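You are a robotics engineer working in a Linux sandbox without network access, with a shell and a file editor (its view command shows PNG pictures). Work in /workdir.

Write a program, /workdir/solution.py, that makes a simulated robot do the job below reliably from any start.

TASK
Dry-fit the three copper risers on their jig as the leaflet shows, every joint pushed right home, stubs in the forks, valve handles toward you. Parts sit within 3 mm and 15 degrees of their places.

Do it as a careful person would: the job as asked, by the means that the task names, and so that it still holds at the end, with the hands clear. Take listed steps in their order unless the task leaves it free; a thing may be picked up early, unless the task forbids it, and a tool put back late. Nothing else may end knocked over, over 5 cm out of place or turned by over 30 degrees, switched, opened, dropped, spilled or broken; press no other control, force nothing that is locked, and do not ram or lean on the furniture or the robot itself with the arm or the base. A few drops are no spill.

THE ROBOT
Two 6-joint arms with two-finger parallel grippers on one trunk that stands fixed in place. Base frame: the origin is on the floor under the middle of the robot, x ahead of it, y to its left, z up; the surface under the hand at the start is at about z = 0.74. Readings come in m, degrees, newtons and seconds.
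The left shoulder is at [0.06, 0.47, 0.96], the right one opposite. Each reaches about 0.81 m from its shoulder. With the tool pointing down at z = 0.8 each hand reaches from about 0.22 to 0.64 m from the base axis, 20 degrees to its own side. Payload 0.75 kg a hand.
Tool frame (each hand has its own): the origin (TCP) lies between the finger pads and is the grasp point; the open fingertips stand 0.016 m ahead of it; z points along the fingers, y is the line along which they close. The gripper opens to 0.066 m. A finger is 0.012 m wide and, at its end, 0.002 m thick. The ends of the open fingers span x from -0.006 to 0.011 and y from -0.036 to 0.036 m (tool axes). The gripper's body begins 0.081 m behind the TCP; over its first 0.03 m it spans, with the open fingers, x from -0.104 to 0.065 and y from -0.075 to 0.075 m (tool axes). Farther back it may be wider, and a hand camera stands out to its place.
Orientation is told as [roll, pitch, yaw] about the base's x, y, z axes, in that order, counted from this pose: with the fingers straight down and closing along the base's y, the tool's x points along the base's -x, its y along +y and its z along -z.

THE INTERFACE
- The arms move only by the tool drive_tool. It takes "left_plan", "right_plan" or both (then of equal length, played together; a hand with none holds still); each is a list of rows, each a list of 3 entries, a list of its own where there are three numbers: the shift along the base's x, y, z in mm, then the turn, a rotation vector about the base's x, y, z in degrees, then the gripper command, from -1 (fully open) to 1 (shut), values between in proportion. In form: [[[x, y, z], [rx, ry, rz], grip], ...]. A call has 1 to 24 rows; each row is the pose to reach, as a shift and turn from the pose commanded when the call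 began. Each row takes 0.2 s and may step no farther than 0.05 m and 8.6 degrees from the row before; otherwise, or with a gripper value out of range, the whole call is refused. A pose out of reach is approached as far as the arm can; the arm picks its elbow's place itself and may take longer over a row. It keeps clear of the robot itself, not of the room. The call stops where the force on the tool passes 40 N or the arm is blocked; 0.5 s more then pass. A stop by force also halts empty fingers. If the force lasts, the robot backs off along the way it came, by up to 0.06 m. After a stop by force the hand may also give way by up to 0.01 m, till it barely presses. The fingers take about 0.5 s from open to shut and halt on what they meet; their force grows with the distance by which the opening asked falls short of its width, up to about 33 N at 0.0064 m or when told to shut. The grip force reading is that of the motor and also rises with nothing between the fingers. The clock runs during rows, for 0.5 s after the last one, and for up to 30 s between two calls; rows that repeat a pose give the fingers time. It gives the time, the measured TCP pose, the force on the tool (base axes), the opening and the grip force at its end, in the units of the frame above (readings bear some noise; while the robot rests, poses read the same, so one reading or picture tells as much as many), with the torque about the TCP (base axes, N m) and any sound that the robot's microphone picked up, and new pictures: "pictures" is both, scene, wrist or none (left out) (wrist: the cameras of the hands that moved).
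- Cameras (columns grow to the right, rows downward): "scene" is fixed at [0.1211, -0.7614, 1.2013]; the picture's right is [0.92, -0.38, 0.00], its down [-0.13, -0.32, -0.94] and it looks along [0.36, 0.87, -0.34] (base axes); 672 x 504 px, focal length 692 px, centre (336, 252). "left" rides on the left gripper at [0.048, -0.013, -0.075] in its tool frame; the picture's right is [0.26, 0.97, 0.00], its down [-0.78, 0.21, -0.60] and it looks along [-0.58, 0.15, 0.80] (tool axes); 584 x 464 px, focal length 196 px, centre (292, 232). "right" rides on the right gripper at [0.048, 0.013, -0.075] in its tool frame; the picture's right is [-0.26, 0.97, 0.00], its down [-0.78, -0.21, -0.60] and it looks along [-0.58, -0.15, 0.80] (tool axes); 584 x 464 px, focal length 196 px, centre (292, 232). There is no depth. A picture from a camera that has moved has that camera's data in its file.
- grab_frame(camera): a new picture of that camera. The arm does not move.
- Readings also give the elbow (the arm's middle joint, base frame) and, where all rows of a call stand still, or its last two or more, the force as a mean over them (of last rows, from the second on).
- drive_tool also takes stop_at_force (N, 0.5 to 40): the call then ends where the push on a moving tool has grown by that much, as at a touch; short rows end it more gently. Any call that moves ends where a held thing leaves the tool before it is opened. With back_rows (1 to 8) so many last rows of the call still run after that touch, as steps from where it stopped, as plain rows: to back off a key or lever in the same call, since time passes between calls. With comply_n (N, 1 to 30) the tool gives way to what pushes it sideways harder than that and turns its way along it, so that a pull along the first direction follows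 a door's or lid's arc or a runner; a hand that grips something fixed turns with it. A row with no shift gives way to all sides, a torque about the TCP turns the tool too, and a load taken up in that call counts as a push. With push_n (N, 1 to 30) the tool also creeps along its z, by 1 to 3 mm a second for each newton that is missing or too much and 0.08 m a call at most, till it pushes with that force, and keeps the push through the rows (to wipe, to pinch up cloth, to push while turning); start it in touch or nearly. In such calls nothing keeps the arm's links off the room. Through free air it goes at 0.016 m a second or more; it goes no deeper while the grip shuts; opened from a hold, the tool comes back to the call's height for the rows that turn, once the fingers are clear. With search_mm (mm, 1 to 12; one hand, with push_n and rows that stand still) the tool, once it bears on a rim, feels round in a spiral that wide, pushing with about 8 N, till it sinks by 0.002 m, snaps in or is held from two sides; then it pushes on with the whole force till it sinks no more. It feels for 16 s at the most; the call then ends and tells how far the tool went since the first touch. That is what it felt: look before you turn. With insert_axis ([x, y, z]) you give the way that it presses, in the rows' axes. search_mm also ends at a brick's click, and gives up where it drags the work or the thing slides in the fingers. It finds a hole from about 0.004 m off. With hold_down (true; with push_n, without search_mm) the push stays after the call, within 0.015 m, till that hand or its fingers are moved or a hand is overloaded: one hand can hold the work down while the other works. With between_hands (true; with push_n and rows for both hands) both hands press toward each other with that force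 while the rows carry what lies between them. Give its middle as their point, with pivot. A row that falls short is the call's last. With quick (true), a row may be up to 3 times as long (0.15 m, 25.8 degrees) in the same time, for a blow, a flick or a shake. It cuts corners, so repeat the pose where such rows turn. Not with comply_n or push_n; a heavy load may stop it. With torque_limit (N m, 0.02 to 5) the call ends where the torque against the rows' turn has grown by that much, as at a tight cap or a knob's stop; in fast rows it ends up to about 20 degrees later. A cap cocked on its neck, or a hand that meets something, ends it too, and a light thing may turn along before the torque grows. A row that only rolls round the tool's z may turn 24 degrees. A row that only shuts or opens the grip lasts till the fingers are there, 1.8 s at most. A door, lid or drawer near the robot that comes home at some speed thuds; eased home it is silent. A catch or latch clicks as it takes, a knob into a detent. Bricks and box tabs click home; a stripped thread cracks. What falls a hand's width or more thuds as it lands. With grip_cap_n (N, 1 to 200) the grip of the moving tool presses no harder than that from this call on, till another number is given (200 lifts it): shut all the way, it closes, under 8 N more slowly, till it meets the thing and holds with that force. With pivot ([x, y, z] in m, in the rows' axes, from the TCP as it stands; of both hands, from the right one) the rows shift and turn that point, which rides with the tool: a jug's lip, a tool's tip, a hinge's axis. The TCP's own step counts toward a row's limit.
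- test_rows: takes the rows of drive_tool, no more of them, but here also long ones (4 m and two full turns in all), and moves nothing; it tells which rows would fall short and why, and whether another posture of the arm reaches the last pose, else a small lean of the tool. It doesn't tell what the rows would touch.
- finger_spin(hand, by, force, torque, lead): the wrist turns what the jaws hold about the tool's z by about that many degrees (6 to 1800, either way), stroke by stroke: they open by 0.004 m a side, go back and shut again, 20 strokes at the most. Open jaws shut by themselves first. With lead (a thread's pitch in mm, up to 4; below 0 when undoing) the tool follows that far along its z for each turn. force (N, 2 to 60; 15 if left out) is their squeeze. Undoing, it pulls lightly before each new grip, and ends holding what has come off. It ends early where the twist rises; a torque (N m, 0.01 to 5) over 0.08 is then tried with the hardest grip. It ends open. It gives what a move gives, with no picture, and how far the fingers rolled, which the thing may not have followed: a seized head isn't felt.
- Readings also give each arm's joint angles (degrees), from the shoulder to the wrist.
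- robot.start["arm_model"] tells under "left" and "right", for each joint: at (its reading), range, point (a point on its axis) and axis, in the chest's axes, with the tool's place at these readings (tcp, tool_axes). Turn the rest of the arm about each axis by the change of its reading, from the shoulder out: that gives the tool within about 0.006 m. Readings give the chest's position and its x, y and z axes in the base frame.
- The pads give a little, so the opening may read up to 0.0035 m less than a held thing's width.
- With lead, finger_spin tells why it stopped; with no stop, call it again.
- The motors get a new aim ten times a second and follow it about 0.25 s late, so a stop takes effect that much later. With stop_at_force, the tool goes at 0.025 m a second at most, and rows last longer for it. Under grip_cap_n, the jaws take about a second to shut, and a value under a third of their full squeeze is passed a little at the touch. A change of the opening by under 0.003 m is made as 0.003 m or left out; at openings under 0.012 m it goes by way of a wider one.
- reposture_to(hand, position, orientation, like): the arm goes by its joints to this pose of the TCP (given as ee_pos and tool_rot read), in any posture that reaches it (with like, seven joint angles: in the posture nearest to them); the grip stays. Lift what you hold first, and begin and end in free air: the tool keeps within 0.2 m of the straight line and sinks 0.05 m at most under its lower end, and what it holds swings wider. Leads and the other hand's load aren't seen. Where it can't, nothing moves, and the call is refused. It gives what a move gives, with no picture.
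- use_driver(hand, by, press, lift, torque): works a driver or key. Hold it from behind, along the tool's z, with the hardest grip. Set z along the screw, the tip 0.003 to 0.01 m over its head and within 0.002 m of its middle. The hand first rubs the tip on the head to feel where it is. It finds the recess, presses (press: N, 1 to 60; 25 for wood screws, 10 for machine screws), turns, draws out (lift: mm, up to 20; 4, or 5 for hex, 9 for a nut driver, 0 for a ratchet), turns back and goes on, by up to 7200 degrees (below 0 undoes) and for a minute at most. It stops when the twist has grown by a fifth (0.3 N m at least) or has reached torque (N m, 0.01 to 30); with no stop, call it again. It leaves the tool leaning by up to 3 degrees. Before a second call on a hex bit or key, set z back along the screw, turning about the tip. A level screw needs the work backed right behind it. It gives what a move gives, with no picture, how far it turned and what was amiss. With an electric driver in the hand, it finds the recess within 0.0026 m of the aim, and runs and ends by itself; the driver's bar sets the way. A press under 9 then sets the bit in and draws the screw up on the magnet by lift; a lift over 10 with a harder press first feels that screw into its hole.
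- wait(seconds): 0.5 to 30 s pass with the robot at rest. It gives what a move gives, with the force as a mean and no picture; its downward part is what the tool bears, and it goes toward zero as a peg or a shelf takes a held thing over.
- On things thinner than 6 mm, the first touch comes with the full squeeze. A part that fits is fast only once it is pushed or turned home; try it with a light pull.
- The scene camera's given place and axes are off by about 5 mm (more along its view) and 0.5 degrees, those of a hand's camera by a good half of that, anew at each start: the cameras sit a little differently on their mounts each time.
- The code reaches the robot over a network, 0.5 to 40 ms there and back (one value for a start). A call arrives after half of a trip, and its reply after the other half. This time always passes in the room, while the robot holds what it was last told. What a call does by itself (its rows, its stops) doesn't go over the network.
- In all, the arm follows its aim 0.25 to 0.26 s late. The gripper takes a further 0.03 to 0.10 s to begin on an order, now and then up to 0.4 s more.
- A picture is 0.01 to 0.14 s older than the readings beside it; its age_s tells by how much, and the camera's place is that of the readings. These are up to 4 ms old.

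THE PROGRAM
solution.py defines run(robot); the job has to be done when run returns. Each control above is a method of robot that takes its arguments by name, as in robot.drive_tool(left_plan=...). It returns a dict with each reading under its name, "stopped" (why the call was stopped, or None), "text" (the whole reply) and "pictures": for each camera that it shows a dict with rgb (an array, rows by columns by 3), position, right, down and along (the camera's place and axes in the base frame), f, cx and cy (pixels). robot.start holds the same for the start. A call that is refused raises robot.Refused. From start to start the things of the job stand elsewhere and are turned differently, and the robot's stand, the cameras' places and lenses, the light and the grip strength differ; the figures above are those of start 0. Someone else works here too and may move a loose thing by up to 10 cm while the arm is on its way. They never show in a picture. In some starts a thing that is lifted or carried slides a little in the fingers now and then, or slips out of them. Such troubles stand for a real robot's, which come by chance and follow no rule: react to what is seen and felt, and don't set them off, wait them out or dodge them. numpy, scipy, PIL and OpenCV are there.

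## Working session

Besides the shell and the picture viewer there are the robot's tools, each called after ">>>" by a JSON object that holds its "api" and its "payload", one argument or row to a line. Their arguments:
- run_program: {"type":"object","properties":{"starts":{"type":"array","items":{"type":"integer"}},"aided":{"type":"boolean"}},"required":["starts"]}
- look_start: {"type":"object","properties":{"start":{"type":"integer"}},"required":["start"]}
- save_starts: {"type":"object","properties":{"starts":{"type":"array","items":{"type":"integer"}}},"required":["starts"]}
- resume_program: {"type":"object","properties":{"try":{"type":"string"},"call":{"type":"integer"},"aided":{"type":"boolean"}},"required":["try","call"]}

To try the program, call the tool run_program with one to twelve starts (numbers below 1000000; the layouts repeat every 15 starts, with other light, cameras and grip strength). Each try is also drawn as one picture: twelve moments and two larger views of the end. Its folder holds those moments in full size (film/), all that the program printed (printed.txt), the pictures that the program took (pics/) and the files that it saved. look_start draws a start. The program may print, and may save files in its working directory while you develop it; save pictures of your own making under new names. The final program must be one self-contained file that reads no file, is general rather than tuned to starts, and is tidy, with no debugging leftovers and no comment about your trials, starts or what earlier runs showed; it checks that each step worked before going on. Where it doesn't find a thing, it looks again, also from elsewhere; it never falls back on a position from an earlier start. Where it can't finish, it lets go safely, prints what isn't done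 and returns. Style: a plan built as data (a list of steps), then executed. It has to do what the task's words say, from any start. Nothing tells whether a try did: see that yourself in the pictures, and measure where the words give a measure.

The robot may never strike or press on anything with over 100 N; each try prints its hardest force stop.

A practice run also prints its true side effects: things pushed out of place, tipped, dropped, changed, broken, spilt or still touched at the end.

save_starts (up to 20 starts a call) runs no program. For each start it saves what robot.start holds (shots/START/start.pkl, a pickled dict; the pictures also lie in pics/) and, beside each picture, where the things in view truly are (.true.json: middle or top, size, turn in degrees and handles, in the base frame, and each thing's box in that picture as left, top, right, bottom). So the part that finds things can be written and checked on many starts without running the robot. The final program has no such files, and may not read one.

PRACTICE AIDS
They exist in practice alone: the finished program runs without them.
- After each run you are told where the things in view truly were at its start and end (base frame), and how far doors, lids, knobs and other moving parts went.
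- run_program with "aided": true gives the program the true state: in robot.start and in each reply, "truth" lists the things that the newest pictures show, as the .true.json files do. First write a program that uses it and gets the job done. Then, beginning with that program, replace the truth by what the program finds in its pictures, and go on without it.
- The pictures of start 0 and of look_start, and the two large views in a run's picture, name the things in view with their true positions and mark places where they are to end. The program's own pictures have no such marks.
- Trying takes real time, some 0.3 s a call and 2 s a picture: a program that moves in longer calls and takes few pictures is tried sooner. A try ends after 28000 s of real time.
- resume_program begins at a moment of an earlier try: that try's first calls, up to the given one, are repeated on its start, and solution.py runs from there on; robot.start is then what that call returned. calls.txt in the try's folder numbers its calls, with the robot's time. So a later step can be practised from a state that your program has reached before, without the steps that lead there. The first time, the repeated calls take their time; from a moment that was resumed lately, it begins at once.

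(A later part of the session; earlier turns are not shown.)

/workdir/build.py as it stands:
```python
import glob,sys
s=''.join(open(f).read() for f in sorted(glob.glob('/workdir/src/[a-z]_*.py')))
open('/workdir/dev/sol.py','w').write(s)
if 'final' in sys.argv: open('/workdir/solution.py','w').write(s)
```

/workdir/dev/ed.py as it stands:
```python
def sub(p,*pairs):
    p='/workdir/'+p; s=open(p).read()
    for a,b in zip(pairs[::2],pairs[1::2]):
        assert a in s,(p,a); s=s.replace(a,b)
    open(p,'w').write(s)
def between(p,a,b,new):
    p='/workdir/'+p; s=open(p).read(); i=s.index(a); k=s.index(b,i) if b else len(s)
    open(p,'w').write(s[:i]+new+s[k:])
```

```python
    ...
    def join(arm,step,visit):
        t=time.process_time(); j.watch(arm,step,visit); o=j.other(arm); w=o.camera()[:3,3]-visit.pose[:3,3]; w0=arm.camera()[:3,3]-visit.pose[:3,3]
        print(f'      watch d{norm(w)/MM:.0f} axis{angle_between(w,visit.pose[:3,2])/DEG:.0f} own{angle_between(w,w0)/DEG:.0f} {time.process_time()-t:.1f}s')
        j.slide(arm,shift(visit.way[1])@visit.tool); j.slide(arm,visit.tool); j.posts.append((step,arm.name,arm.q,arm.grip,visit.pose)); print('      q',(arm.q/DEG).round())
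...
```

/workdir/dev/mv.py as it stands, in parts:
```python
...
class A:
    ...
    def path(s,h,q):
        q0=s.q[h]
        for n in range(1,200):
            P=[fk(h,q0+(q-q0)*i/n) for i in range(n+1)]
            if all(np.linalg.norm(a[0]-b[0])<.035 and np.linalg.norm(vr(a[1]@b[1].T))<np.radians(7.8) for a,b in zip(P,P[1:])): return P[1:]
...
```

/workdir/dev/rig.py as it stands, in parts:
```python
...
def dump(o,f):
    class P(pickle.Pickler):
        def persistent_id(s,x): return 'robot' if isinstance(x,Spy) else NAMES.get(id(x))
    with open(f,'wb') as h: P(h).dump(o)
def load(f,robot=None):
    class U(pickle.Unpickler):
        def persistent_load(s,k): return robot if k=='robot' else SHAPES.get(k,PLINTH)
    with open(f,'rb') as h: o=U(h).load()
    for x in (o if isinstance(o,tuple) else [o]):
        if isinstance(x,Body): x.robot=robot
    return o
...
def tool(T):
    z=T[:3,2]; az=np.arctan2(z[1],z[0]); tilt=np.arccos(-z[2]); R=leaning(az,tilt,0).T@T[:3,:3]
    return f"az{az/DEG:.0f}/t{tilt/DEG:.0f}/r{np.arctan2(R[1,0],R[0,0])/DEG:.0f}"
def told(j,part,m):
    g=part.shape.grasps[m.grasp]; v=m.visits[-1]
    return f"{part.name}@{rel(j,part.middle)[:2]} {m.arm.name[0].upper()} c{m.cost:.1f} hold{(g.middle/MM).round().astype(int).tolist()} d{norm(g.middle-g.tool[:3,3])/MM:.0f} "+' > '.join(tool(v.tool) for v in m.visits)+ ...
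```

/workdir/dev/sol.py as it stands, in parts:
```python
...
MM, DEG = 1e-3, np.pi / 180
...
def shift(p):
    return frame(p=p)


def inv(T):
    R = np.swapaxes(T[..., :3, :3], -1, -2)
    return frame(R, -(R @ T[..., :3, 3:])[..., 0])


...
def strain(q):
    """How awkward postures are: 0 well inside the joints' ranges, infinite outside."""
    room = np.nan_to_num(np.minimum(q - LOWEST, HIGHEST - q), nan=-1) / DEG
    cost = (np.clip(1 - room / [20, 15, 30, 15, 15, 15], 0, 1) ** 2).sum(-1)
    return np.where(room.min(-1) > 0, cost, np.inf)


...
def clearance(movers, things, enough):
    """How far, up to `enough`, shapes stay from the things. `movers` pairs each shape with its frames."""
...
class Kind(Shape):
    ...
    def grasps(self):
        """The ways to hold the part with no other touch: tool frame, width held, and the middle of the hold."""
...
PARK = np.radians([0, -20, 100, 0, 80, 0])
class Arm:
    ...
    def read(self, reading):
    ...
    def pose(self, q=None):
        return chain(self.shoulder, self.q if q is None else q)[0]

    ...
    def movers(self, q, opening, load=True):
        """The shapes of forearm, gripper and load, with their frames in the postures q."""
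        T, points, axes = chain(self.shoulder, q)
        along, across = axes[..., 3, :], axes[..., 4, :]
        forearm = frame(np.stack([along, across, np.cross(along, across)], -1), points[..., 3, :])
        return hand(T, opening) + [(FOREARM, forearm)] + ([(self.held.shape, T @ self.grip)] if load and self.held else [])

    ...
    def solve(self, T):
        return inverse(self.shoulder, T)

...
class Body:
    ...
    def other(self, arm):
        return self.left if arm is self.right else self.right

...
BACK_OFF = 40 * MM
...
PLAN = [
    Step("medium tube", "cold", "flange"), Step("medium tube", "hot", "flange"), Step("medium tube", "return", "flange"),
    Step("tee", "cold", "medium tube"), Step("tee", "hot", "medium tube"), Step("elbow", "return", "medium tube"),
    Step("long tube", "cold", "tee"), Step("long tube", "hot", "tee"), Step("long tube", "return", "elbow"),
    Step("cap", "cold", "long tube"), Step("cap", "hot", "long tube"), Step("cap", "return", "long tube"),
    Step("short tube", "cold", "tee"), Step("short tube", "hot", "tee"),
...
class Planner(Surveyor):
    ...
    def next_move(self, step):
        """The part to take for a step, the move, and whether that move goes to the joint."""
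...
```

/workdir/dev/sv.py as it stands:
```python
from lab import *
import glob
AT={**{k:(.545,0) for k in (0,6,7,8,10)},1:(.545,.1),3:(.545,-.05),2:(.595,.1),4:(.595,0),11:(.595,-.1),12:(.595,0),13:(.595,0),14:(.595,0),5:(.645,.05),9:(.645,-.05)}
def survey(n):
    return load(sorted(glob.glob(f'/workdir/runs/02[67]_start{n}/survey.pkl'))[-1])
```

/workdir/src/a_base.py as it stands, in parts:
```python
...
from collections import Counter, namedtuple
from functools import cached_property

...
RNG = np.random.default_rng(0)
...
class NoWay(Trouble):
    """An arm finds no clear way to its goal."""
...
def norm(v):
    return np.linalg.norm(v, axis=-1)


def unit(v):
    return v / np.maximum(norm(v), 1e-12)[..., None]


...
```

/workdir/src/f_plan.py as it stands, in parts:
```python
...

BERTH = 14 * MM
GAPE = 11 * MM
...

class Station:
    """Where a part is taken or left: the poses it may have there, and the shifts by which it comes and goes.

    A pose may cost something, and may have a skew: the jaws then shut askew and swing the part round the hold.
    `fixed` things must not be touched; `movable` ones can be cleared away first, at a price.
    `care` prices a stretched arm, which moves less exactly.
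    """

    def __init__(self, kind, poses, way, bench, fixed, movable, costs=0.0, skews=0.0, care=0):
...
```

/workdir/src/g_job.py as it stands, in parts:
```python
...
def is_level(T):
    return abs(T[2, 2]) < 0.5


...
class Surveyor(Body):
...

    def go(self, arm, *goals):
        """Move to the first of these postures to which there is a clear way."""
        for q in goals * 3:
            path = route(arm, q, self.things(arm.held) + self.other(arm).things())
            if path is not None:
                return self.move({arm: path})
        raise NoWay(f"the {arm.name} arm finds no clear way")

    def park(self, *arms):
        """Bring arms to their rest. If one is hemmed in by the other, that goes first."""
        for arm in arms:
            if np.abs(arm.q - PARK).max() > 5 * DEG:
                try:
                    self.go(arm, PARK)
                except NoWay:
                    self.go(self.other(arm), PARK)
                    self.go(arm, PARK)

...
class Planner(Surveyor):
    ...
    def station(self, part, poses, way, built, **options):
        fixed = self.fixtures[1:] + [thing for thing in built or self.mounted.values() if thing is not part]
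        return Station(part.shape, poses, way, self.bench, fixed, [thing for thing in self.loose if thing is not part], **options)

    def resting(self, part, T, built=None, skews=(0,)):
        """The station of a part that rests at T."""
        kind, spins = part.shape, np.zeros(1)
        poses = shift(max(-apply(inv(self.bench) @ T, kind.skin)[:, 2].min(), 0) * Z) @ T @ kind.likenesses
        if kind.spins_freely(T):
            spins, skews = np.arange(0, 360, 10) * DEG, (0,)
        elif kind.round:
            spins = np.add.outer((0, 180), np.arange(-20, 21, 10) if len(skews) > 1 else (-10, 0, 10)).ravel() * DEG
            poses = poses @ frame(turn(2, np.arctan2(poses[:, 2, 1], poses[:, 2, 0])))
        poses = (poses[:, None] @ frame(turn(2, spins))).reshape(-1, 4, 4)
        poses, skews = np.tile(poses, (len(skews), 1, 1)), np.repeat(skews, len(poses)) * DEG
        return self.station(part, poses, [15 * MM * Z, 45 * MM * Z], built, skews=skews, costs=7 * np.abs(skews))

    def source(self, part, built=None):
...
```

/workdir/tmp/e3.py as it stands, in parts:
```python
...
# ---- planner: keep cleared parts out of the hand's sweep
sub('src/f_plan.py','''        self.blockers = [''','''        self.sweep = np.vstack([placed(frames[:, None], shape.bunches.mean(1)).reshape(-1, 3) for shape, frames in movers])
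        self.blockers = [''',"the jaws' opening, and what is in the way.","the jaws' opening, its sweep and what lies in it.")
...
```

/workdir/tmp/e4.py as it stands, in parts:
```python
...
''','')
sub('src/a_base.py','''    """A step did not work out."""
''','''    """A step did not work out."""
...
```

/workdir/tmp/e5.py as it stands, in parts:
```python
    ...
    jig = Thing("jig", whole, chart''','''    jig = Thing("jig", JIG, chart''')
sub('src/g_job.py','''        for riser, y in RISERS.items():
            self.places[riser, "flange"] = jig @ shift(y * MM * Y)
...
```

```bash
cd /workdir && for a in "10 45[0-9]\|46[0-9]\|47[0-9]\|48[0-9]" "10 8[5-9][0-9]" "5 82[0-9]\|83[0-9]\|84[0-9]" "13 4[6-8][0-9]"; do set -- $a; echo "--- start $1"; grep "^\[\($2\) " runs/040_start$1/exp.txt | grep -v hover | cut -c1-200 | head -24; done; cat dev/rig.py; cat tmp/pa.py
```

```text
--- start 10
[452 1276s]   meas [ 0.1  0.1 16.4] tilt 0 0.75 0.83 bias [-0.4 -0.2 -0.5] slip [-0.1  0.4 -1.9] [1. 3. 0.] elbo[0.5 -0.9 0.1|-0 -0 -1] medi(545,-80,797 t0 y161) elbo(535,-80,835 t90 y90) long(466,-79
[453 1279s]      push to 6.7 0.5N -> 9.4 aside 0.4 [-1.8, 0.3, 0.5]
[455 1280s]   meas [-0.1 -0.1 10.2] tilt 2 0.39 0.82 bias [-0.6 -0.5 -0.5] slip [-0.   0.5 -2.7] [1. 4. 0.] elbo[1.5 0.2 1.0|0 -0 -0] medi(546,-80,797 t2 y161) elbo(537,-80,836 t90 y90) long(473,-79,8
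[458 1290s] RECOVER the left arm finds no clear way ['work', 'mount', 'fasten']
[465 1308s]   set down
[465 1308s] == recovered, missing [] clock 986 cpu 163 mem 487
[472 1323s]   fault None 0.79 0.67 medi[0.0 -0.1 -0.0|-0 1 -0] elbo[0.4 0.2 0.0|-2 -0 2] rel 0.1 medi(545,-80,797 t0 y161) elbo(535,-80,835 t90 y90)
[472 1323s] == review return elbow -> [] clock 1006 cpu 164 mem 487
[472 1326s] take long tube@[-220, -80] R c4.9 hold[0, 0, 54] d12 az160/t20/r-180 > az0/t20/r-180
[475 1338s]   sight True 0.85 [-0.2 -0.5 -0.2] [0. 0. 1.] [319.7 -78.6 747.8] long(324,-80,748 t90 y70)
[481 1344s] RECOVER a long tube is not where it was ['work', 'mount', 'fetch', 'take', 'grip']
--- start 10
[850 2197s]      push to 1.0 2N -> 0.4 aside 0.9 [-4.7, 5.3, 1.8]
[851 2201s]      push to -0.5 5N -> -0.4 aside 1.0 [2.4, -2.4, 7.0]
[854 2205s]   meas [-0.8 -0.7 -0.7] tilt 2 0.69 0.48 bias [-0.  -0.1 -0.1] slip [ 0.8 -0.  -0.2] [ 0. -1. -0.] blue[-0.0 -0.4 -0.2|1 -0 -1] medi(545,0,800 t0 y7) tee(537,0,845 t180 y89) long(485,0,845
[859 2214s]   fault None 0.66 0.64 blue[0.1 0.0 -0.3|0 -1 -1] arre[-0.2 -0.3 0.6|0 0 0] rel 0.8 medi(545,0,800 t0 y7) tee(537,0,845 t180 y89) long(485,0,845 t90 y90) cap(444,0,845 t90 y90) shor(545,0,
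[859 2214s] == mount cold arrester -> [] clock 1755 cpu 241 mem 487
[859 2217s] take arrester@[-93, -24] R c7.4 hold[0, 0, 33] d12 az20/t60/r0 > az36/t60/r0
[864 2236s]   sight True 0.68 [-0.8 -0.2  0.1] [-0. -0.  0.] [446.1 -21.9 780.1] arre(452,-24,780 t0 y-139)
[867 2241s]   width 0.0256
[867 2251s] RECOVER the right arm finds no clear way ['work', 'mount', 'go']
[867 2267s] RECOVER the right arm finds no clear way ['work', 'recover', 'stow', 'set_down', 'go']
[867 2283s] RECOVER the right arm finds no clear way ['work', 'recover', 'stow', 'set_down', 'go']
[867 2299s] RECOVER the right arm finds no clear way ['work', 'recover', 'stow', 'set_down', 'go']
[867 2315s] RECOVER the right arm finds no clear way ['work', 'recover', 'stow', 'set_down', 'go']
[867 2331s] RECOVER the right arm finds no clear way ['work', 'recover', 'stow', 'set_down', 'go']
[874 2371s]   set down
[874 2371s] == recovered, missing [] clock 1831 cpu 337 mem 487
[874 2371s] take arrester@[-171, -69] L c2.6 hold[0, 0, 33] d2 az-30/t50/r-0 > az-24/t50/r-0
[879 2383s]   sight True 0.59 [1.1 0.2 0.7] [ 0. -0.  0.] [370.7 -67.3 780.2] arre(375,-69,780 t0 y-70)
[883 2391s]   width 0.0256
[886 2404s]   watch d128 axis80 own88
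[888 2405s]   meas [ 0.1  0.8 29.2] tilt 1 0.65 0.63 bias [ 0.1  0.  -0.2] slip [ 0.   0.5 -0. ] [-0. -1.  0.] red [-0.1 0.6 -0.4|0 -1 -0] medi(545,80,800 t0 y-14) tee(537,80,845 t0 y-89) cap(444,78,8
[891 2410s]   meas [-0.3 -0.6 15.3] tilt 1 0.65 0.62 bias [ 0.2  0.2 -0.1] slip [ 0.2  0.5 -0.1] [-0. -1.  0.] red [-0.4 0.5 -0.4|0 -1 -1] medi(545,80,800 t0 y-14) tee(537,80,845 t0 y-89) cap(444,78,8
[892 2412s]      push to 8.2 0.5N -> 6.6 aside 0.3 [-3.8, 3.8, 0.9]
[894 2414s]   meas [ 1.5 -0.   7.2] tilt 1 0.62 0.62 bias [ 0.3 -0.1 -0.2] slip [-0.7  0.6  0.5] [-0. -1.  1.] red [-0.9 0.2 -0.6|0 -2 -1] medi(545,80,800 t0 y-14) tee(537,80,845 t0 y-89) cap(444,79,8
--- start 5
[820 2033s]   meas [ 0.  -0.2  0.2] tilt 0 0.66 0.49 bias [-0.5 -0.9  1. ] slip [-1.8 -0.2  2.2] [ 1. -2.  1.] blue[1.1 -0.5 -1.0|1 -0 1] medi(645,50,800 t0 y-17) tee(637,50,845 t1 y-91) long(585,50,8
[825 2040s]   fault None 0.63 0.51 blue[0.5 0.2 -1.1|-0 -1 1] arre[-0.2 0.2 0.4|0 1 0] rel 1.4 medi(645,50,800 t0 y-17) tee(637,50,845 t0 y-91) long(585,50,845 t90 y-90) cap(544,50,845 t90 y90) shor(6
[825 2040s] == mount cold arrester -> [] clock 1690 cpu 184 mem 523
[825 2041s] take arrester@[67, 194] L c3.7 hold[0, 0, 42] d2 az0/t51/r-0 > az-29/t50/r0
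[828 2055s] RECOVER the left arm finds no clear way ['work', 'mount', 'fetch', 'take', 'approach', 'go']
[828 2055s] == recovered, missing [] clock 1698 cpu 191 mem 523
[828 2055s] take arrester@[67, 194] L c3.7 hold[0, 0, 42] d2 az0/t51/r-0 > az-29/t50/r0
[831 2073s]   sight True 0.54 [ 0.2  0.2 -0.4] [-0. -0. -0.] [713.5 251.7 782.2] arre(644,49,966 t1 y176)
[834 2079s]   width 0.0257
[837 2093s]   watch d148 axis80 own90
[839 2095s]   meas [-0.3  0.4 28.4] tilt 1 0.67 0.55 bias [-0.2 -1.3 -0.5] slip [-0.8  0.3 -0.8] [-1. -0.  0.] red [-0.3 1.4 -0.4|0 -2 1] medi(645,130,800 t0 y-13) tee(637,130,845 t0 y-89) cap(544,129
[843 2101s]   meas [-0.6 -0.1 15.4] tilt 0 0.69 0.59 bias [-0.1 -1.2 -0.5] slip [-0.8  0.4 -0.9] [-0. -1.  0.] red [-0.3 1.4 -0.4|-0 -2 1] medi(645,130,800 t0 y-13) tee(637,130,845 t0 y-89) cap(544,12
[844 2105s]      push to 8.2 0.5N -> 8.7 aside 1.4 [0.5, 0.3, 1.2]
[846 2107s]   meas [0.3 0.  8.6] tilt 0 0.67 0.56 bias [-0.4 -1.2 -0.4] slip [-0.6  0.3 -1.4] [-0. -0.  0.] red [-0.8 0.5 -0.3|0 -3 0] medi(645,130,800 t0 y-13) tee(637,130,845 t0 y-89) cap(544,129,84
[847 2111s]      push to 1.0 2N -> 1.3 aside 1.2 [-1.0, 0.5, 4.1]
[848 2114s]      push to -0.5 5N -> 0.6 aside 1.4 [3.3, -2.1, 8.4]
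--- start 13
[461 1311s]   meas [ 4.3 -6.6  7.8] tilt 10 0.42 0.37 bias [-0.3  0.6 -0.7] slip [ 4.9 -4.3  0.7] [-1.  4. -6.] medi[-0.1 -2.2 -0.1|-1 -1 0] medi(594,-1,806 t4 y101) tee(584,-6,850 t175 y114)
[469 1336s]   meas None 0.22 0.30 bias [-0.8  0.7 -0.5] slip [ 7.3 -5.3  2.1] [-1.  4. -7.] medi[-1.0 0.2 -0.4|-1 -2 -0] tee(574,-13,847 t171 y112)
[470 1343s]   watch d153 axis83 own81
[472 1345s]   meas None 0.14 0.44 bias [-0.8  0.7 -0.3] slip [ 6.4 -5.1  2.3] [-2.  1. -7.] medi[0.6 0.4 0.1|1 -0 0] tee(573,-13,848 t171 y112)
[474 1346s]   meas None 0.14 0.46 bias [-0.8  0.6 -0.4] slip [ 5.8 -4.8  2.6] [-4. -1. -7.] medi[0.8 -0.2 0.0|1 1 -0] tee(573,-13,848 t171 y112)
[475 1353s]   watch d171 axis42 own103
[477 1354s]   meas None 0.23 0.35 bias [-0.8  0.7 -0.2] slip [ 7.2 -3.4  0.7] [-6. -1. -6.] medi[-0.1 -0.6 -0.5|0 -1 0] tee(573,-12,848 t170 y112)
[479 1356s]   meas None 0.23 0.39 bias [-0.8  0.7 -0.2] slip [ 8.2 -2.  -1. ] [-8.  0. -5.] medi[0.2 0.1 -0.7|0 -1 0] tee(573,-12,848 t170 y112)
[481 1368s] RECOVER the left arm finds no clear way ['work', 'refit', 'fasten']
[488 1424s]   set down
[488 1424s] == recovered, missing ['long tube'] clock 1124 cpu 170 mem 520
import pickle,sys,time,traceback,os
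import numpy as np, cv2
import sol
from sol import *
np.set_printoptions(suppress=True,linewidth=220,precision=2)
SHAPES={**KINDS,**{k:v for k,v in vars(sol).items() if isinstance(v,Shape)},**{f'n{i}':v for i,v in enumerate(NEIGHBOURS)},'f0':FINGERS[0],'f1':FINGERS[1]}
NAMES={id(v):k for k,v in SHAPES.items()}
def dump(o,f):
    class P(pickle.Pickler):
        def persistent_id(s,x): return 'robot' if isinstance(x,Spy) else NAMES.get(id(x))
    with open(f,'wb') as h: P(h).dump(o)
def load(f,robot=None):
    class U(pickle.Unpickler):
        def persistent_load(s,k): return robot if k=='robot' else SHAPES.get(k,PLINTH)
    with open(f,'rb') as h: o=U(h).load()
    for x in (o if isinstance(o,tuple) else [o]):
        if isinstance(x,Body): x.robot=robot
    return o
def _state(v): return {k:x for k,x in v.__dict__.items() if k not in('tones','unscreened','colours')}
Thing.landmark=property(lambda t:t.name in('jig','flange'),lambda t,v:None)
View.__getstate__=_state
class Spy:
    "logs every call"
    def __init__(s,robot):
        s.robot=robot; s.Refused=robot.Refused; s.start=robot.start; s.t0=time.time()
        s.n=0; s.last=s.start; s.seen=s.start.get('truth',[]); s.out=open('exp.txt','w'); s.log=[]
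    def __getattr__(s,name):
        def call(**k):
            r=getattr(s.robot,name)(**k); s.n+=1; s.seen=r.get('truth') or s.seen
            s.log.append((name,k,{a:b for a,b in r.items() if a!='pictures'}))
            if 'left_ee_pos' in r: s.last=r
            snd=[l for l in r['text'].split('\n') if any(w in l for w in ('sound','click','thud','heard','stopped','reach','left the'))]
            if snd: s.say('   !!',snd)
            return r
        return call
    def say(s,*a): print(f'[{s.n} {time.time()-s.t0:.0f}s]',*a,file=s.out,flush=True)
    def truth(s,name,p):
        T=[t for t in s.seen if name in t['name']]
        if not T: return None
        t=min(T,key=lambda t:np.linalg.norm(np.array(t['centre'])-p)); return t['centre'],t['tilt'],t['yaw']
    def save(s,o,name): dump(o,f'{name}.pkl'); s.say('checkpoint',name)
    def close(s): pickle.dump(s.log,open('log.pkl','wb')); s.out.close()
def draw(v,things,scale=2,col=(0,255,255)):
    im=cv2.resize(v.rgb[...,::-1],None,fx=scale,fy=scale,interpolation=cv2.INTER_CUBIC)
    for t in things:
        e=(t.landmark or isinstance(t.shape,Kind)) and v.edges(t,things,1,1.5*MM)
        if e:
            for u in ((v.pixels(e[0])+.5)*scale).astype(int): im[u[1],u[0]]=col
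    return im
def crop(v,things,P,size=130,scale=4):
    u=np.clip(v.pixels(P).astype(int)-size//2,0,[584-size,464-size])*scale
    return draw(v,things,scale)[u[1]:u[1]+size*scale,u[0]:u[0]+size*scale]
def sheet(ims,cols,out='/workdir/tmp/m.png',scale=1):
    ims=list(ims)
    while len(ims)%cols: ims.append(np.zeros_like(ims[0]))
    cv2.imwrite(out,cv2.resize(np.vstack([np.hstack(ims[i:i+cols]) for i in range(0,len(ims),cols)]),None,fx=scale,fy=scale,interpolation=cv2.INTER_AREA))
def full(v,things,scale=1.3):
    im=cv2.resize(v.rgb[...,::-1],None,fx=scale,fy=scale,interpolation=cv2.INTER_CUBIC)
    for t in things:
        e=(t.landmark or isinstance(t.shape,Kind)) and v.edges(t,things,1,2.5*MM)
        if e:
            for u in ((v.pixels(e[0])+.5)*scale).astype(int): im[u[1]:u[1]+2,u[0]:u[0]+2]=(255,255,0) if t.landmark else (255,0,255)
    return im
def rel(j,p): return (apply(inv(j.jig.T),p)/MM).round().astype(int).tolist()
def tool(T):
    z=T[:3,2]; az=np.arctan2(z[1],z[0]); tilt=np.arccos(-z[2]); R=leaning(az,tilt,0).T@T[:3,:3]
    return f"az{az/DEG:.0f}/t{tilt/DEG:.0f}/r{np.arctan2(R[1,0],R[0,0])/DEG:.0f}"
def told(j,part,m):
    g=part.shape.grasps[m.grasp]; v=m.visits[-1]
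    return f"{part.name}@{rel(j,part.middle)[:2]} {m.arm.name[0].upper()} c{m.cost:.1f} hold{(g.middle/MM).round().astype(int).tolist()} d{norm(g.middle-g.tool[:3,3])/MM:.0f} "+' > '.join(tool(v.tool) for v in m.visits)+(f' STAGE{rel(j,apply(v.pose,part.shape.middle))}' if len(v.way)==2 else '')+''.join(f' BLOCK {b.name}' for v in m.visits for b in v.blockers)
"clearance along logged calls: pa.py run cp lo hi"
import sys; sys.path.insert(0,'/workdir/dev')
from rig import *
run,cp,lo,hi=sys.argv[1],sys.argv[2],int(sys.argv[3]),int(sys.argv[4])
log=pickle.load(open(f'/workdir/runs/{run}/log.pkl','rb')); j=load(f'/workdir/runs/{run}/cp{int(cp):04d}.pkl')
for n in range(lo,hi+1):
    name,k,r=log[n-1]; prev=next(x[2] for x in log[n-2::-1] if 'left_ee_pos' in x[2])
    print(n,name,list(k),r.get('stopped'),r.get('clock'))
    for arm in j.arms:
        if arm.name+'_plan' in k:
            arm.held=None; arm.read(prev); A=arm.pose(); rows=k[arm.name+'_plan']
            T=np.array([twisted(A,np.r_[np.array(a)*MM,np.array(b)*DEG]) for a,b,_ in rows]); q=arm.solve(T)
            mv=arm.movers(np.nan_to_num(q),arm.width)
            res={f'{t.name}{(t.middle/MM).round().astype(int).tolist()}':clearance(mv,[t],30*MM) for t in j.things()}
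            print('   ',arm.name,(A[:3,3]/MM).round(),'->',(T[-1,:3,3]/MM).round(),r[arm.name+'_ee_pos'],len(rows),{a:(round(b.min()/MM),int(b.argmin())) for a,b in res.items() if b.min()<22*MM})
```

```bash
cd /workdir && cat dev/ghost.py tmp/p2.py tmp/m2.py; ls tmp/*.pkl | head -50; cat tmp/t8.py
```

```text
from rig import *
def worldn(n):
    "a planner with the parts found in layout n"
    j0,V,P,T=load(f'/workdir/tmp/sv{n}.pkl'); w=load(f'/workdir/tmp/w{n}.pkl')
    j=Job.__new__(Job); j.arms=w.arms; j.left,j.right=w.arms; j.mounted={}; j.places={}; j.furnish(w.jig.T,P); j.loose=w.parts
    for a in j.arms: a.bias=np.eye(4); a.grasp=None; a.excess=np.zeros(6); a.__dict__.pop('friction',None)
    if n==1:
        k=KINDS['blue valve']; j.loose.append(Thing('blue valve',k,j.bench@frame(turn(2,1.),(-.264,.27,0))@k.rests[0]))
    return j
def ghostly(j):
    j.rows=0; j.posts=[]
    def move(paths,pace=30*MM,free=True):
        for a,p in paths.items():
            j.rows+=len(a.schedule(np.atleast_2d(p),pace)[0])+2.5
            a.counted=np.atleast_2d(p)[-1]-a.offset; a.aim=a.counted-a.sag(a.counted)
            if a.held: a.held.T=a.pose()@a.grip
    def jaws(a,o): a.opening=o; a.width=o if o else j.w-.002
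    grip=j.grip
    def g(arm,part,grasp,tool): j.w=part.shape.grasps.width[grasp]; grip(arm,part,grasp,tool); part.T=arm.pose()@arm.grip
    def join(arm,step,visit):
        t=time.process_time(); j.watch(arm,step,visit); o=j.other(arm); w=o.camera()[:3,3]-visit.pose[:3,3]; w0=arm.camera()[:3,3]-visit.pose[:3,3]
        print(f'      watch d{norm(w)/MM:.0f} axis{angle_between(w,visit.pose[:3,2])/DEG:.0f} own{angle_between(w,w0)/DEG:.0f} {time.process_time()-t:.1f}s')
        j.slide(arm,shift(visit.way[1])@visit.tool); j.slide(arm,visit.tool); j.posts.append((step,arm.name,arm.q,arm.grip,visit.pose)); print('      q',(arm.q/DEG).round())
    j.move=move; j.ease=lambda a:None; j.push=lambda a,T,*x:j.slide(a,T); j.set_jaws=jaws; j.look=lambda a:None; j.sights=lambda *a:True; j.grip=g; j.join=join; j.gauge=lambda *a:None
    sol.fit=lambda *a,**k:None
    take=j.take
    def tk(part,m): print('    take',told(j,part,m),flush=True); take(part,m)
    j.take=tk
import sys; sys.path.insert(0,'/workdir/dev')
from ghost import *
for n in map(int,sys.argv[1:]):
    j=worldn(n); ghostly(j); print('LAYOUT',n,j.jig.T[:2,3]); t0=t=time.process_time()
    j.make_room(); print(f'  room {time.process_time()-t:.1f}s')
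    for step in PLAN:
        for k in range(3):
            t=time.process_time()
            try: j.mount(step); print('  ',step.riser,step.part,f'{time.process_time()-t:.1f}s',flush=True); break
            except Trouble as e:
                print('  TROUBLE',step,e,traceback.format_exc().count('\n'),[f.name for f in traceback.extract_tb(e.__traceback__)],flush=True)
                for a in j.arms:
                    if a.held: a.held.T=j.bench@shift((-.2,0,0))@a.held.shape.rests[0]; a.held=None
                    a.counted=PARK-a.offset
    pickle.dump(j.posts,open(f'/workdir/tmp/posts{n}.pkl','wb')); print('DONE',n,f'cpu {time.process_time()-t0:.0f} sim {j.rows*.2:.0f}')
import sys; sys.path.insert(0,'/workdir/dev')
from rig import *
j=load('/workdir/runs/040_start2/cp0267.pkl'); step=PLAN[5]
part=[p for p in j.loose if p.name=='elbow'][0]; kind=part.shape
tg=j.target(part,step)
for arm in j.arms:
    m=choose_grasp([arm],[tg],kind.joining); print(arm.name,m and told(j,part,m))
    cost,checked=tg.table(arm)
    for k in range(0,len(cost),200): tg.check(arm,np.arange(k,min(k+200,len(cost))))
    tot=cost[:,0]+kind.joining
    flat=(kind.rests[0]@kind.grasps.tool)
    for g in np.argsort(tot)[:400:1]:
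        if np.isfinite(tot[g]) and min(flat[g][2,2],(kind.rests[0]@kind.likenesses[1]@kind.grasps.tool[g])[2,2])<-0.25: print('  ',g,round(tot[g],1),(kind.grasps.middle[g]/MM).round(),tool(tg.poses[0]@kind.grasps.tool[g]),'flat',tool(flat[g]),'close',flat[g][2,1].round(2))
tmp/cal45.pkl
tmp/j6.pkl
tmp/posts0.pkl
tmp/ser.pkl
tmp/single.pkl
tmp/sv0.pkl
tmp/sv1.pkl
tmp/sv10.pkl
tmp/sv11.pkl
tmp/sv12.pkl
tmp/sv13.pkl
tmp/sv14.pkl
tmp/sv2.pkl
tmp/sv3.pkl
tmp/sv4.pkl
tmp/sv5.pkl
tmp/sv6.pkl
tmp/sv7.pkl
tmp/sv8.pkl
tmp/sv9.pkl
tmp/w0.pkl
tmp/w1.pkl
tmp/w10.pkl
tmp/w11.pkl
tmp/w12.pkl
tmp/w13.pkl
tmp/w14.pkl
tmp/w2.pkl
tmp/w3.pkl
tmp/w4.pkl
tmp/w5.pkl
tmp/w6.pkl
tmp/w7.pkl
tmp/w8.pkl
tmp/w9.pkl
import sys; sys.path.insert(0,'/workdir/dev')
from sv import *
ALL=['medium tube']*3+['tee']*2+['elbow']+['long tube']*3+['cap']*3+['short tube']*2+['red valve','blue valve']+['arrester']*2
for n in map(int,sys.argv[1:]):
    j,V,P,T=load(f'/workdir/tmp/sv{n}.pkl'); j.mounted={}; j.places={}; j.loose=[]; j.furnish(j.jig.T,P); t=time.time()
    F=find_parts(Chart(V,j.jig.T),ALL,j.fixtures,False); truth=truth_parts(T); out=[]
    for p in truth: p.T=j.D@p.T
    for p in F:
        near=min(truth,key=lambda q:norm((q.middle-p.middle)[:2])); d=norm(near.middle-p.middle)/MM
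        if near.name==p.name and d<12:
            truth.remove(near); a=min(norm(to_rotvec((near.T@L)[:3,:3]@p.T[:3,:3].T)) for L in p.shape.likenesses)/DEG
            if d>2.5 or (not p.shape.round and a>5): out.append(f'{p.name} off {d:.1f} {a:.0f}')
        else: out.append(f'+{p.name}{(apply(inv(j.jig.T),p.middle)/MM).round().astype(int).tolist()}')
        if not truth: truth=[Thing('',JIG,np.eye(4))]
    print(n,len(F),f'{time.time()-t:.0f}s',out,'missed',[p.name for p in truth if p.name],__import__('resource').getrusage(0).ru_maxrss//1000,flush=True)
    j.parts=F; dump(j,f'/workdir/tmp/w{n}.pkl')
```

```bash
cd /workdir && export OMP_NUM_THREADS=1 && cat > tmp/r1.py <<'E'
import sys; sys.path.insert(0,'/workdir/dev')
from rig import *
def state(run,cp,n):
    j=load(f'/workdir/runs/{run}/cp{cp:04d}.pkl'); log=pickle.load(open(f'/workdir/runs/{run}/log.pkl','rb'))
    r=next(x[2] for x in log[n-1::-1] if 'left_ee_pos' in x[2])
    step=next(s for s in PLAN if s.key not in j.mounted); part,move,direct=j.next_move(step); print(told(j,part,move))
    for a in j.arms: a.read(r)
    return j,step,part,move
cases=[]
j,step,part,move=state('040_start10',859,867); arm,visit=move.arm,move.visits[1]
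arm.held=part; arm.grasp=move.grasp; arm.grip=inv(part.shape.grasps.tool[move.grasp]); part.T=arm.pose()@arm.grip
cases.append((arm,arm.solve(shift(visit.way[-1])@visit.pose@inv(arm.grip)),j.things(part)+j.other(arm).things()))
j,step,part,move=state('040_start5',825,828); arm,visit=move.arm,move.visits[0]
cases.append((arm,arm.solve(visit.tool@shift(-BACK_OFF*Z)),j.things()+j.other(arm).things()))
dump(cases,'/workdir/tmp/cases.pkl')
for arm,goal,things in cases:
    for q in (arm.q,goal):
        print((q/DEG).round(),(arm.pose(q)[:3,3]/MM).round(),{f'{t.name}{(t.middle/MM).round().astype(int).tolist()}':round(c/MM) for t in things if (c:=clearance(arm.movers(q[None],arm.width),[t],30*MM)[0])<29*MM})
    for d in (Z,-arm.pose()[:3,2],-X):
        T=shift(np.outer(np.arange(0,0.13,.01),d))@arm.pose(); q=arm.solve(T); print(d,(clearance(arm.movers(np.nan_to_num(q),arm.width),things,30*MM)/MM).round(),np.isfinite(strain(q)).sum())
E
python3 tmp/r1.py
```

```text
arrester@[-93, -24] R c7.4 hold[0, 0, 33] d12 az20/t60/r0 > az36/t60/r0
arrester@[67, 194] L c3.7 hold[0, 0, 42] d2 az0/t51/r-0 > az-29/t50/r0
[  61.   41.   98. -106.   36.  133.] [436. -24. 823.] {'jig[517, 3, 795]': 26, 'long tube[480, 3, 845]': 3, 'long tube[478, -77, 845]': 7, 'cap[440, 3, 844]': 2, 'cap[435, -76, 844]': 5}
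[ 53.  46.  51. -32.  29.  37.] [532.  76. 993.] {'red valve[529, 83, 914]': 15, 'arrester[540, 2, 966]': 16}
[0. 0. 1.] [ 2. -2. -2. -1.  2.  8.  8. 10. 17. 25. 30. 30. 30.] 13
[-0.81 -0.3   0.5 ] [ 2.  5.  9. 14. 18. 22. 25. 30. 30. 29. 24. 23. 23.] 13
[-1. -0. -0.] [  2.   2.   4.  10.  18.  27.  22.  16.  15.  10.   2.  -8. -18.] 13
[-43.  39.  64.  49.  31. -59.] [612.  66. 985.] {'arrester[647, 57, 969]': 14}
[-25.  50.  74.  69.  21. -85.] [681. 251. 812.] {'jig[626, 57, 797]': 21, 'furniture[585, 252, 756]': 27, 'tee[640, 137, 847]': 28, 'long tube[587, 136, 847]': 27, 'short tube[647, 137, 882]': 28, 'red valve[636, 138, 917]': 27, 'arrester[713, 251, 783]': 13}
[0. 0. 1.] [14. 14. 14. 18. 21. 25. 30. 30. 30. 30. 30. 30. 30.] 13
[-0.82  0.24  0.52] [14. 21. 28. 30. 30. 30. 30. 30. 30. 30. 30. 30. 30.] 13
[-1. -0. -0.] [14. 20. 28. 30. 30. 30. 30. 30. 30. 30. 30. 30. 30.] 13
```

```bash
cd /workdir && export OMP_NUM_THREADS=1 && cp -r src /workdir/tmp/src_040 && cat > tmp/e1.py <<'E'
import sys; sys.path.insert(0,'/workdir/dev')
from ed import *
between('src/f_plan.py','BERTH = 14','class Station','''BERTHS = (28 * MM, 15 * MM, 15 * MM, 8 * MM)
GAPE = 11 * MM
BACK_OFF = 40 * MM
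CLEARING, DETOUR = 9, 4


def route(arm, goal, things, berth):
    """Postures that lead to the goal and give the things a berth, found on a random road map; or None."""
    ends = np.array([arm.q, goal])
    tips, opening = arm.pose(ends)[:, :3, 3], max(arm.width, 0)
    leeway = clearance(arm.movers(ends, opening), things, berth) - 1.5 * MM

    def sound(q):
        need = (leeway + 0.15 * norm(arm.pose(q)[:, None, :3, 3] - tips)).min(1).clip(max=berth - 2 * MM)
        return clearance(arm.movers(q, opening), things, berth) >= need

    def between(a, b):
        travel = norm(np.diff(arm.pose(np.linspace(a, b, 6))[:, :3, 3], axis=0)).sum() + 0.12 * np.abs(b - a)[3:].max()
        return np.linspace(a, b, int(travel / (9 * MM)) + 2)[1:]

    @cache
    def is_open(*edge):
        return sound(between(*nodes[list(edge)])).all()

    nodes = ends
    if is_open(0, 1):
        return between(*ends)
    share = np.clip(RNG.uniform(-0.4, 1.4, (300, 1)), 0, 1)
    share = np.clip(share + RNG.normal(size=(300, 6)) * share * (1 - share), 0, 1)
    T = arm.pose(ends[0] + share * (ends[1] - ends[0]))
    up, back, inward = RNG.uniform(-0.3, 1, (3, 300, 1)).clip(0) ** 2 * np.array([0.24, 0.14, 0.18])[:, None, None]
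    nodes = arm.solve(shift(up * Z - back * T[:, :3, 2] + inward * unit(arm.shoulder - T[:, :3, 3]) * (1, 1, 0)) @ T)
    nodes = np.vstack([nodes[np.isfinite(strain(nodes)) & (up + back + inward > 15 * MM)[:, 0]], PARK])
    nodes = np.vstack([ends, nodes[sound(nodes)]])
    lengths = norm((nodes[:, None] - nodes) * (0.5, 0.5, 0.35, 0.15, 0.2, 0.1)) ** 2 + 0.08 ** 2
    for _ in range(120):
        previous, path = dijkstra(lengths, indices=1, return_predecessors=True)[1], [0]
        if previous[0] < 0:
            break
        while path[-1] != 1:
            path.append(previous[path[-1]])
        shut = [edge for edge in zip(path, path[1:]) if not is_open(*edge)]
        for a, b in shut:
            lengths[a, b] = lengths[b, a] = 0
            lengths[[a, b]] *= 1.1
        if not shut:
            legs = []
            while len(path) > 1:
                far = next(i for i in range(len(path) - 1, 0, -1) if is_open(path[0], path[i]))
                legs.append(between(nodes[path[0]], nodes[path[far]]))
                path = path[far:]
            return np.vstack(legs)
    return None


''')
sub('src/a_base.py','from functools import cached_property','from functools import cache, cached_property')
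between('src/g_job.py','    def go(self','    def park','''    def go(self, arm, *goals):
        """Move to the first of these postures to which there is a clear way; the narrower the way, the slower."""
        for berth, q in itertools.product(BERTHS, goals):
            path = route(arm, q, self.things(arm.held) + self.other(arm).things(), berth)
            if path is not None:
                return self.move({arm: path}, berth + 4 * MM)
        raise NoWay(f"the {arm.name} arm finds no clear way")

''')
E
python3 tmp/e1.py && python3 build.py && cat > tmp/r2.py <<'E'
import sys; sys.path.insert(0,'/workdir/dev')
from rig import *
for arm,goal,things in load(sys.argv[1]):
    for b in (28,15,8):
        out=[]
        for k in range(4):
            t=time.time(); p=route(arm,goal,things,b*MM); out.append(f"{'-' if p is None else len(p)}/{time.time()-t:.1f}s")
        print(b,out)
E
python3 tmp/r2.py tmp/cases.pkl; python3 --version
```

```text
28 ['61/0.8s', '67/0.5s', '62/0.4s', '63/0.8s']
15 ['57/0.4s', '66/0.4s', '60/0.9s', '59/0.6s']
8 ['61/0.4s', '56/0.8s', '58/0.4s', '59/0.9s']
28 ['57/1.7s', '52/1.4s', '60/1.3s', '58/1.1s']
15 ['48/1.0s', '49/1.1s', '52/1.0s', '51/1.0s']
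8 ['52/0.9s', '48/0.5s', '50/0.5s', '48/0.7s']
Python 3.13.15
```

```bash
cd /workdir && export OMP_NUM_THREADS=1 && cat > tmp/e2.py <<'E'
import sys; sys.path.insert(0,'/workdir/dev')
from ed import *
sub('dev/ghost.py','def join(arm,step,visit):','def join(arm,step,visit,doubt):','j.gauge=lambda *a:None','j.fault=lambda *a:None; j.confirmed=[]',
 "    take=j.take\n","""    rt=sol.__dict__.setdefault('route0',sol.route); j.routes=Counter()
    def route(arm,goal,things,berth):
        t=time.process_time(); p=rt(arm,goal,things,berth); j.routes[round(berth/MM),p is not None]+=1; j.routes['t']+=time.process_time()-t; return p
    sol.route=route
    take=j.take
""")
sub('tmp/p2.py',"sim {j.rows*.2:.0f}')","sim {j.rows*.2:.0f}',dict(j.routes))")
sub('src/g_job.py','''        return self.station(part, poses, [15 * MM * Z, 45 * MM * Z], built, skews=skews, costs=7 * np.abs(skews))
''','''        stubs = [thing for thing in built or self.mounted.values() if is_level(thing.T)]
        roofed = clearance([(kind, shift(np.outer((30, 45), MM * Z)) @ T)], stubs, 20 * MM).min() < 15 * MM
        return self.station(part, poses, [8 * MM * Z] if roofed else [15 * MM * Z, 45 * MM * Z], built,
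                            skews=skews, costs=7 * np.abs(skews) + 3 * roofed)
''')
sub('dev/rig.py',"if len(v.way)==2","if len(v.way)<=2")
E
python3 tmp/e2.py && python3 build.py && (python3 tmp/p2.py 0 1 2 3 4 5 6 7 > tmp/g_a.txt 2>&1 & python3 tmp/p2.py 8 9 10 11 12 13 14 > tmp/g_b.txt 2>&1; wait); grep -h "DONE\|TROUBLE\|Error" tmp/g_a.txt tmp/g_b.txt | cut -c1-220
```

```text
Still running in the background as job /tmp/bash_jobs.1000/d37c1f690bba (pid 9173).
```

```bash
cd /workdir && grep -h "DONE\|TROUBLE\|Error" tmp/g_a.txt tmp/g_b.txt | cut -c1-220; grep -h "LAYOUT\|take" tmp/g_a.txt tmp/g_b.txt | awk '/LAYOUT/ || /STAGE/ || /BLOCK/ || / c[1-9][0-9]\./' | cut -c1-170
```

```text
DONE 0 cpu 108 sim 731 {(28, True): 79, 't': 17.78331876699994, (28, False): 1, (15, True): 1}
  TROUBLE red valve of the hot riser the left arm finds no clear way 21 ['<module>', 'mount', 'fetch', 'tk', 'take', 'approach', 'go']
  TROUBLE red valve of the hot riser the left arm finds no clear way 21 ['<module>', 'mount', 'fetch', 'tk', 'take', 'approach', 'go']
  TROUBLE red valve of the hot riser the left arm finds no clear way 21 ['<module>', 'mount', 'fetch', 'tk', 'take', 'approach', 'go']
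KeyError: ('hot', 'red valve')
DONE 8 cpu 123 sim 862 {(28, True): 94, 't': 16.056707896000066}
DONE 9 cpu 67 sim 909 {(28, True): 98, 't': 14.02108884599997}
DONE 10 cpu 124 sim 759 {(28, True): 77, 't': 20.958620215999872, (28, False): 4, (15, True): 4}
DONE 11 cpu 69 sim 704 {(28, True): 77, 't': 14.120940025999744}
DONE 12 cpu 103 sim 851 {(28, True): 91, 't': 18.04129806500015}
DONE 13 cpu 102 sim 815 {(28, True): 88, 't': 15.948981147000154}
DONE 14 cpu 99 sim 777 {(28, True): 85, 't': 16.00471095399996}
LAYOUT 0 [0.55 0.  ]
    take red valve@[68, -7] R c7.9 hold[0, 0, 43] d12 az47/t40/r180 > az75/t40/r-180 STAGE[-240, 170, 6]
    take medium tube@[-89, 219] L c2.9 hold[0, 0, 45] d2 az10/t30/r180 > az-140/t30/r-180 STAGE[-180, 50, 15]
    take long tube@[-156, -107] R c6.3 hold[0, 0, 47] d12 az79/t10/r180 > az0/t10/r-180 STAGE[-170, 10, -10]
LAYOUT 1 [0.54 0.1 ]
    take cap@[59, -20] L c12.8 hold[0, 0, 11] d12 az-40/t20/r-0 > az-70/t20/r-1 STAGE[-220, -200, -11]
    take elbow@[-138, 37] L c10.4 hold[-22, 0, 28] d12 az-148/t10/r2 > az-0/t10/r-1 STAGE[-150, -30, -10]
    take long tube@[-28, -197] R c6.6 hold[0, 0, 82] d12 az50/t14/r134 > az40/t10/r-180 STAGE[-150, -30, -10]
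    take long tube@[27, -193] R c11.9 hold[0, 0, 89] d12 az90/t9/r-0 > az50/t15/r51
    take blue valve@[-266, 272] L c7.6 hold[-29, 0, 38] d12 az173/t0/r-164 > az-146/t0/r-167 STAGE[-160, 70, 6]
    take arrester@[68, -129] R c2.9 hold[0, 0, 42] d2 az61/t50/r0 > az151/t50/r0 STAGE[-220, -170, 22]
LAYOUT 8 [0.54 0.  ]
    take cap@[-125, -59] R c6.2 hold[0, 0, 11] d12 az81/t40/r0 > az91/t40/r0 STAGE[-150, -100, -11]
    take short tube@[72, 13] L c4.0 hold[0, 0, 11] d8 az-49/t40/r-179 > az-90/t40/r180 STAGE[-220, 120, 4]
    take arrester@[-125, 94] L c3.0 hold[0, 0, 42] d2 az-80/t30/r180 > az-9/t30/r-180 STAGE[-150, 70, 22]
    take medium tube@[-89, 218] L c3.1 hold[0, 0, 45] d2 az11/t30/r1 > az-60/t30/r-0 STAGE[-150, -40, 14]
    take arrester@[-204, -74] L c3.0 hold[0, 0, 42] d2 az-90/t30/r180 > az180/t30/r179 STAGE[-230, 250, 22]
    take tee@[-227, -193] R c4.9 hold[0, 0, 6] d12 az-87/t30/r-180 > az91/t60/r0 STAGE[-150, -40, 7]
    take long tube@[41, -196] R c6.6 hold[0, 0, 47] d12 az93/t10/r180 > az-40/t10/r180 STAGE[-180, -20, -10]
    take blue valve@[-240, 52] R c4.7 hold[0, 0, 20] d12 az150/t10/r-3 > az33/t10/r2 STAGE[-160, -70, 6]
    take red valve@[-268, -86] L c3.6 hold[0, 0, 20] d2 az-137/t10/r-2 > az53/t10/r2 STAGE[-240, 110, 6]
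LAYOUT 9 [ 0.64 -0.06]
    take short tube@[-107, -57] R c4.0 hold[0, 0, 25] d2 az-2/t20/r-1 > az-1/t20/r-0 STAGE[-260, 10, 4]
    take arrester@[-106, 88] L c3.9 hold[0, 0, 42] d2 az-40/t31/r1 > az9/t30/r-0 STAGE[-230, 280, 22]
    take medium tube@[-137, 173] R c12.9 hold[0, 0, 52] d12 az60/t50/r-180 > az65/t50/r180
    take medium tube@[-88, 219] L c4.4 hold[0, 0, 45] d2 az29/t40/r-0 > az-80/t40/r0 STAGE[-200, 10, 14]
    take tee@[-260, -180] R c6.1 hold[0, 0, 44] d12 az58/t30/r179 > az9/t60/r-0 STAGE[-200, 10, 7]
    take arrester@[-177, 229] R c8.9 hold[0, 0, 66] d12 az69/t60/r-1 > az89/t60/r-0 STAGE[-260, -180, 22]
    take arrester@[-230, 280] L c4.9 hold[0, 0, 42] d2 az9/t40/r-0 > az-70/t40/r0 STAGE[-270, -90, 22]
    take tee@[-236, 158] L c6.7 hold[0, 0, 6] d12 az-86/t50/r1 > az49/t40/r180 STAGE[-260, 150, 7]
    take elbow@[-132, 25] R c11.1 hold[-22, 0, 28] d12 az-5/t21/r178 > az79/t20/r179 STAGE[-150, -10, -10]
    take long tube@[-32, -197] R c9.5 hold[0, 0, 82] d12 az88/t19/r-0 > az59/t20/r0 STAGE[-260, 150, -10]
    take long tube@[46, -221] R c10.9 hold[0, 0, 75] d12 az32/t14/r-47 > az29/t12/r30
    take red valve@[-175, -210] R c6.5 hold[0, 0, 20] d2 az-14/t0/r110 > az-26/t0/r65 STAGE[-210, -10, 6]
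LAYOUT 10 [0.54 0.  ]
    take arrester@[-93, -25] L c2.8 hold[0, 0, 42] d2 az-29/t30/r-179 > az-180/t30/r180 STAGE[-250, 270, 22]
    take medium tube@[-40, 172] L c3.0 hold[0, 0, 45] d2 az1/t30/r1 > az-110/t30/r-0 STAGE[-160, -40, 15]
    take elbow@[-177, 45] R c6.8 hold[-22, 0, 28] d12 az33/t10/r178 > az101/t10/r-179 STAGE[-220, -80, -10]
    take long tube@[-103, -190] R c8.3 hold[0, 0, 89] d12 az43/t14/r-48 > az-20/t10/r0 STAGE[-160, -20, -10]
LAYOUT 11 [ 0.6 -0.1]
    take arrester@[50, 76] R c6.8 hold[0, 0, 66] d8 az60/t50/r0 > az99/t50/r-0 STAGE[-260, -180, 22]
    take arrester@[-94, 73] R c4.4 hold[0, 0, 42] d2 az9/t31/r179 > az-20/t30/r180 STAGE[-150, 60, 22]
    take tee@[-207, 130] R c14.7 hold[0, 0, 44] d12 az115/t30/r179 > az150/t60/r-0 STAGE[-200, -150, 7] BLOCK arrester
    take long tube@[-133, -179] R c10.8 hold[0, 0, 82] d12 az-91/t21/r0 > az15/t21/r17
LAYOUT 12 [0.6  0.01]
    take arrester@[55, 49] L c5.6 hold[0, 0, 66] d12 az-49/t39/r0 > az-110/t40/r-0 STAGE[-260, -100, 22]
    take medium tube@[-42, 172] L c10.1 hold[0, 0, 59] d12 az31/t50/r-180 > az-65/t50/r180
    take medium tube@[-89, 219] L c4.0 hold[0, 0, 45] d2 az10/t50/r-1 > az-110/t50/r-0 STAGE[-150, 90, 14]
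    take arrester@[-260, -100] L c3.4 hold[0, 0, 42] d2 az-90/t30/r180 > az-80/t30/r180 STAGE[-150, 90, 22]
    take tee@[-241, -192] R c6.2 hold[0, 0, 6] d12 az-76/t30/r-180 > az131/t60/r0 STAGE[-270, -50, 7]
    take elbow@[-189, -51] R c10.5 hold[-22, 0, 28] d12 az-61/t1/r-51 > az179/t0/r-141 STAGE[-220, -180, -10]
    take long tube@[-102, -205] R c7.0 hold[0, 0, 75] d12 az-177/t10/r-87 > az141/t0/r-180 STAGE[-240, -50, -10]
    take long tube@[81, -234] R c11.8 hold[0, 0, 75] d12 az16/t14/r-45 > az32/t11/r32
    take blue valve@[-261, 52] L c5.2 hold[0, 0, 20] d2 az-79/t0/r66 > az179/t0/r79 STAGE[-240, 210, 7]
    take red valve@[-124, -56] R c3.6 hold[0, 0, 20] d2 az8/t50/r-0 > az86/t50/r0 STAGE[-220, -60, 7]
LAYOUT 13 [ 0.59 -0.  ]
    take medium tube@[-41, 172] L c10.3 hold[0, 0, 59] d12 az30/t50/r180 > az-66/t50/r180
    take medium tube@[-89, 218] L c4.2 hold[0, 0, 45] d2 az59/t30/r-1 > az-150/t30/r0 STAGE[-270, 0, 15]
    take tee@[-255, -195] R c7.5 hold[0, 0, 44] d12 az-117/t31/r-179 > az110/t60/r0 STAGE[-270, 0, 7]
    take arrester@[-182, 154] L c2.9 hold[0, 0, 42] d2 az-170/t30/r180 > az-80/t30/r180 STAGE[-220, 280, 22]
    take elbow@[-160, 24] R c10.7 hold[-22, 0, 28] d12 az-5/t21/r178 > az-41/t20/r180 STAGE[-210, -180, -10]
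    take long tube@[-55, -190] R c7.4 hold[0, 0, 89] d12 az90/t9/r0 > az80/t10/r0 STAGE[-150, 20, -10]
    take blue valve@[-242, 76] R c5.4 hold[0, 0, 20] d2 az29/t30/r2 > az-40/t30/r-0 STAGE[-240, -170, 7]
    take red valve@[-153, -104] R c3.6 hold[0, 0, 20] d2 az-41/t10/r-2 > az69/t10/r-0 STAGE[-210, -50, 7]
LAYOUT 14 [0.59 0.  ]
    take cap@[-105, 130] L c5.9 hold[0, 0, 11] d12 az121/t0/r-160 > az-170/t0/r-171 STAGE[-260, -20, -11]
    take medium tube@[-137, 173] L c10.1 hold[0, 0, 59] d12 az-70/t50/r180 > az-66/t50/r180
    take medium tube@[-89, 218] L c3.9 hold[0, 0, 24] d2 az0/t50/r-0 > az-100/t50/r-0 STAGE[-270, -130, 15]
    take tee@[-217, -186] R c6.2 hold[0, 0, 44] d12 az-92/t30/r-180 > az151/t60/r0 STAGE[-220, -180, 7]
    take elbow@[-181, 4] R c10.5 hold[-22, 0, 28] d12 az-49/t0/r120 > az-170/t0/r89 STAGE[-220, -180, -10]
    take long tube@[-103, -190] R c7.3 hold[0, 0, 89] d12 az135/t14/r-134 > az80/t10/r-180 STAGE[-160, 20, -10]
    take long tube@[73, -174] R c13.4 hold[0, 0, 54] d12 az46/t30/r-0 > az0/t30/r-0
    take blue valve@[-174, 103] L c5.1 hold[0, 0, 20] d2 az-164/t0/r22 > az-170/t0/r-61 STAGE[-240, 140, 7]
```

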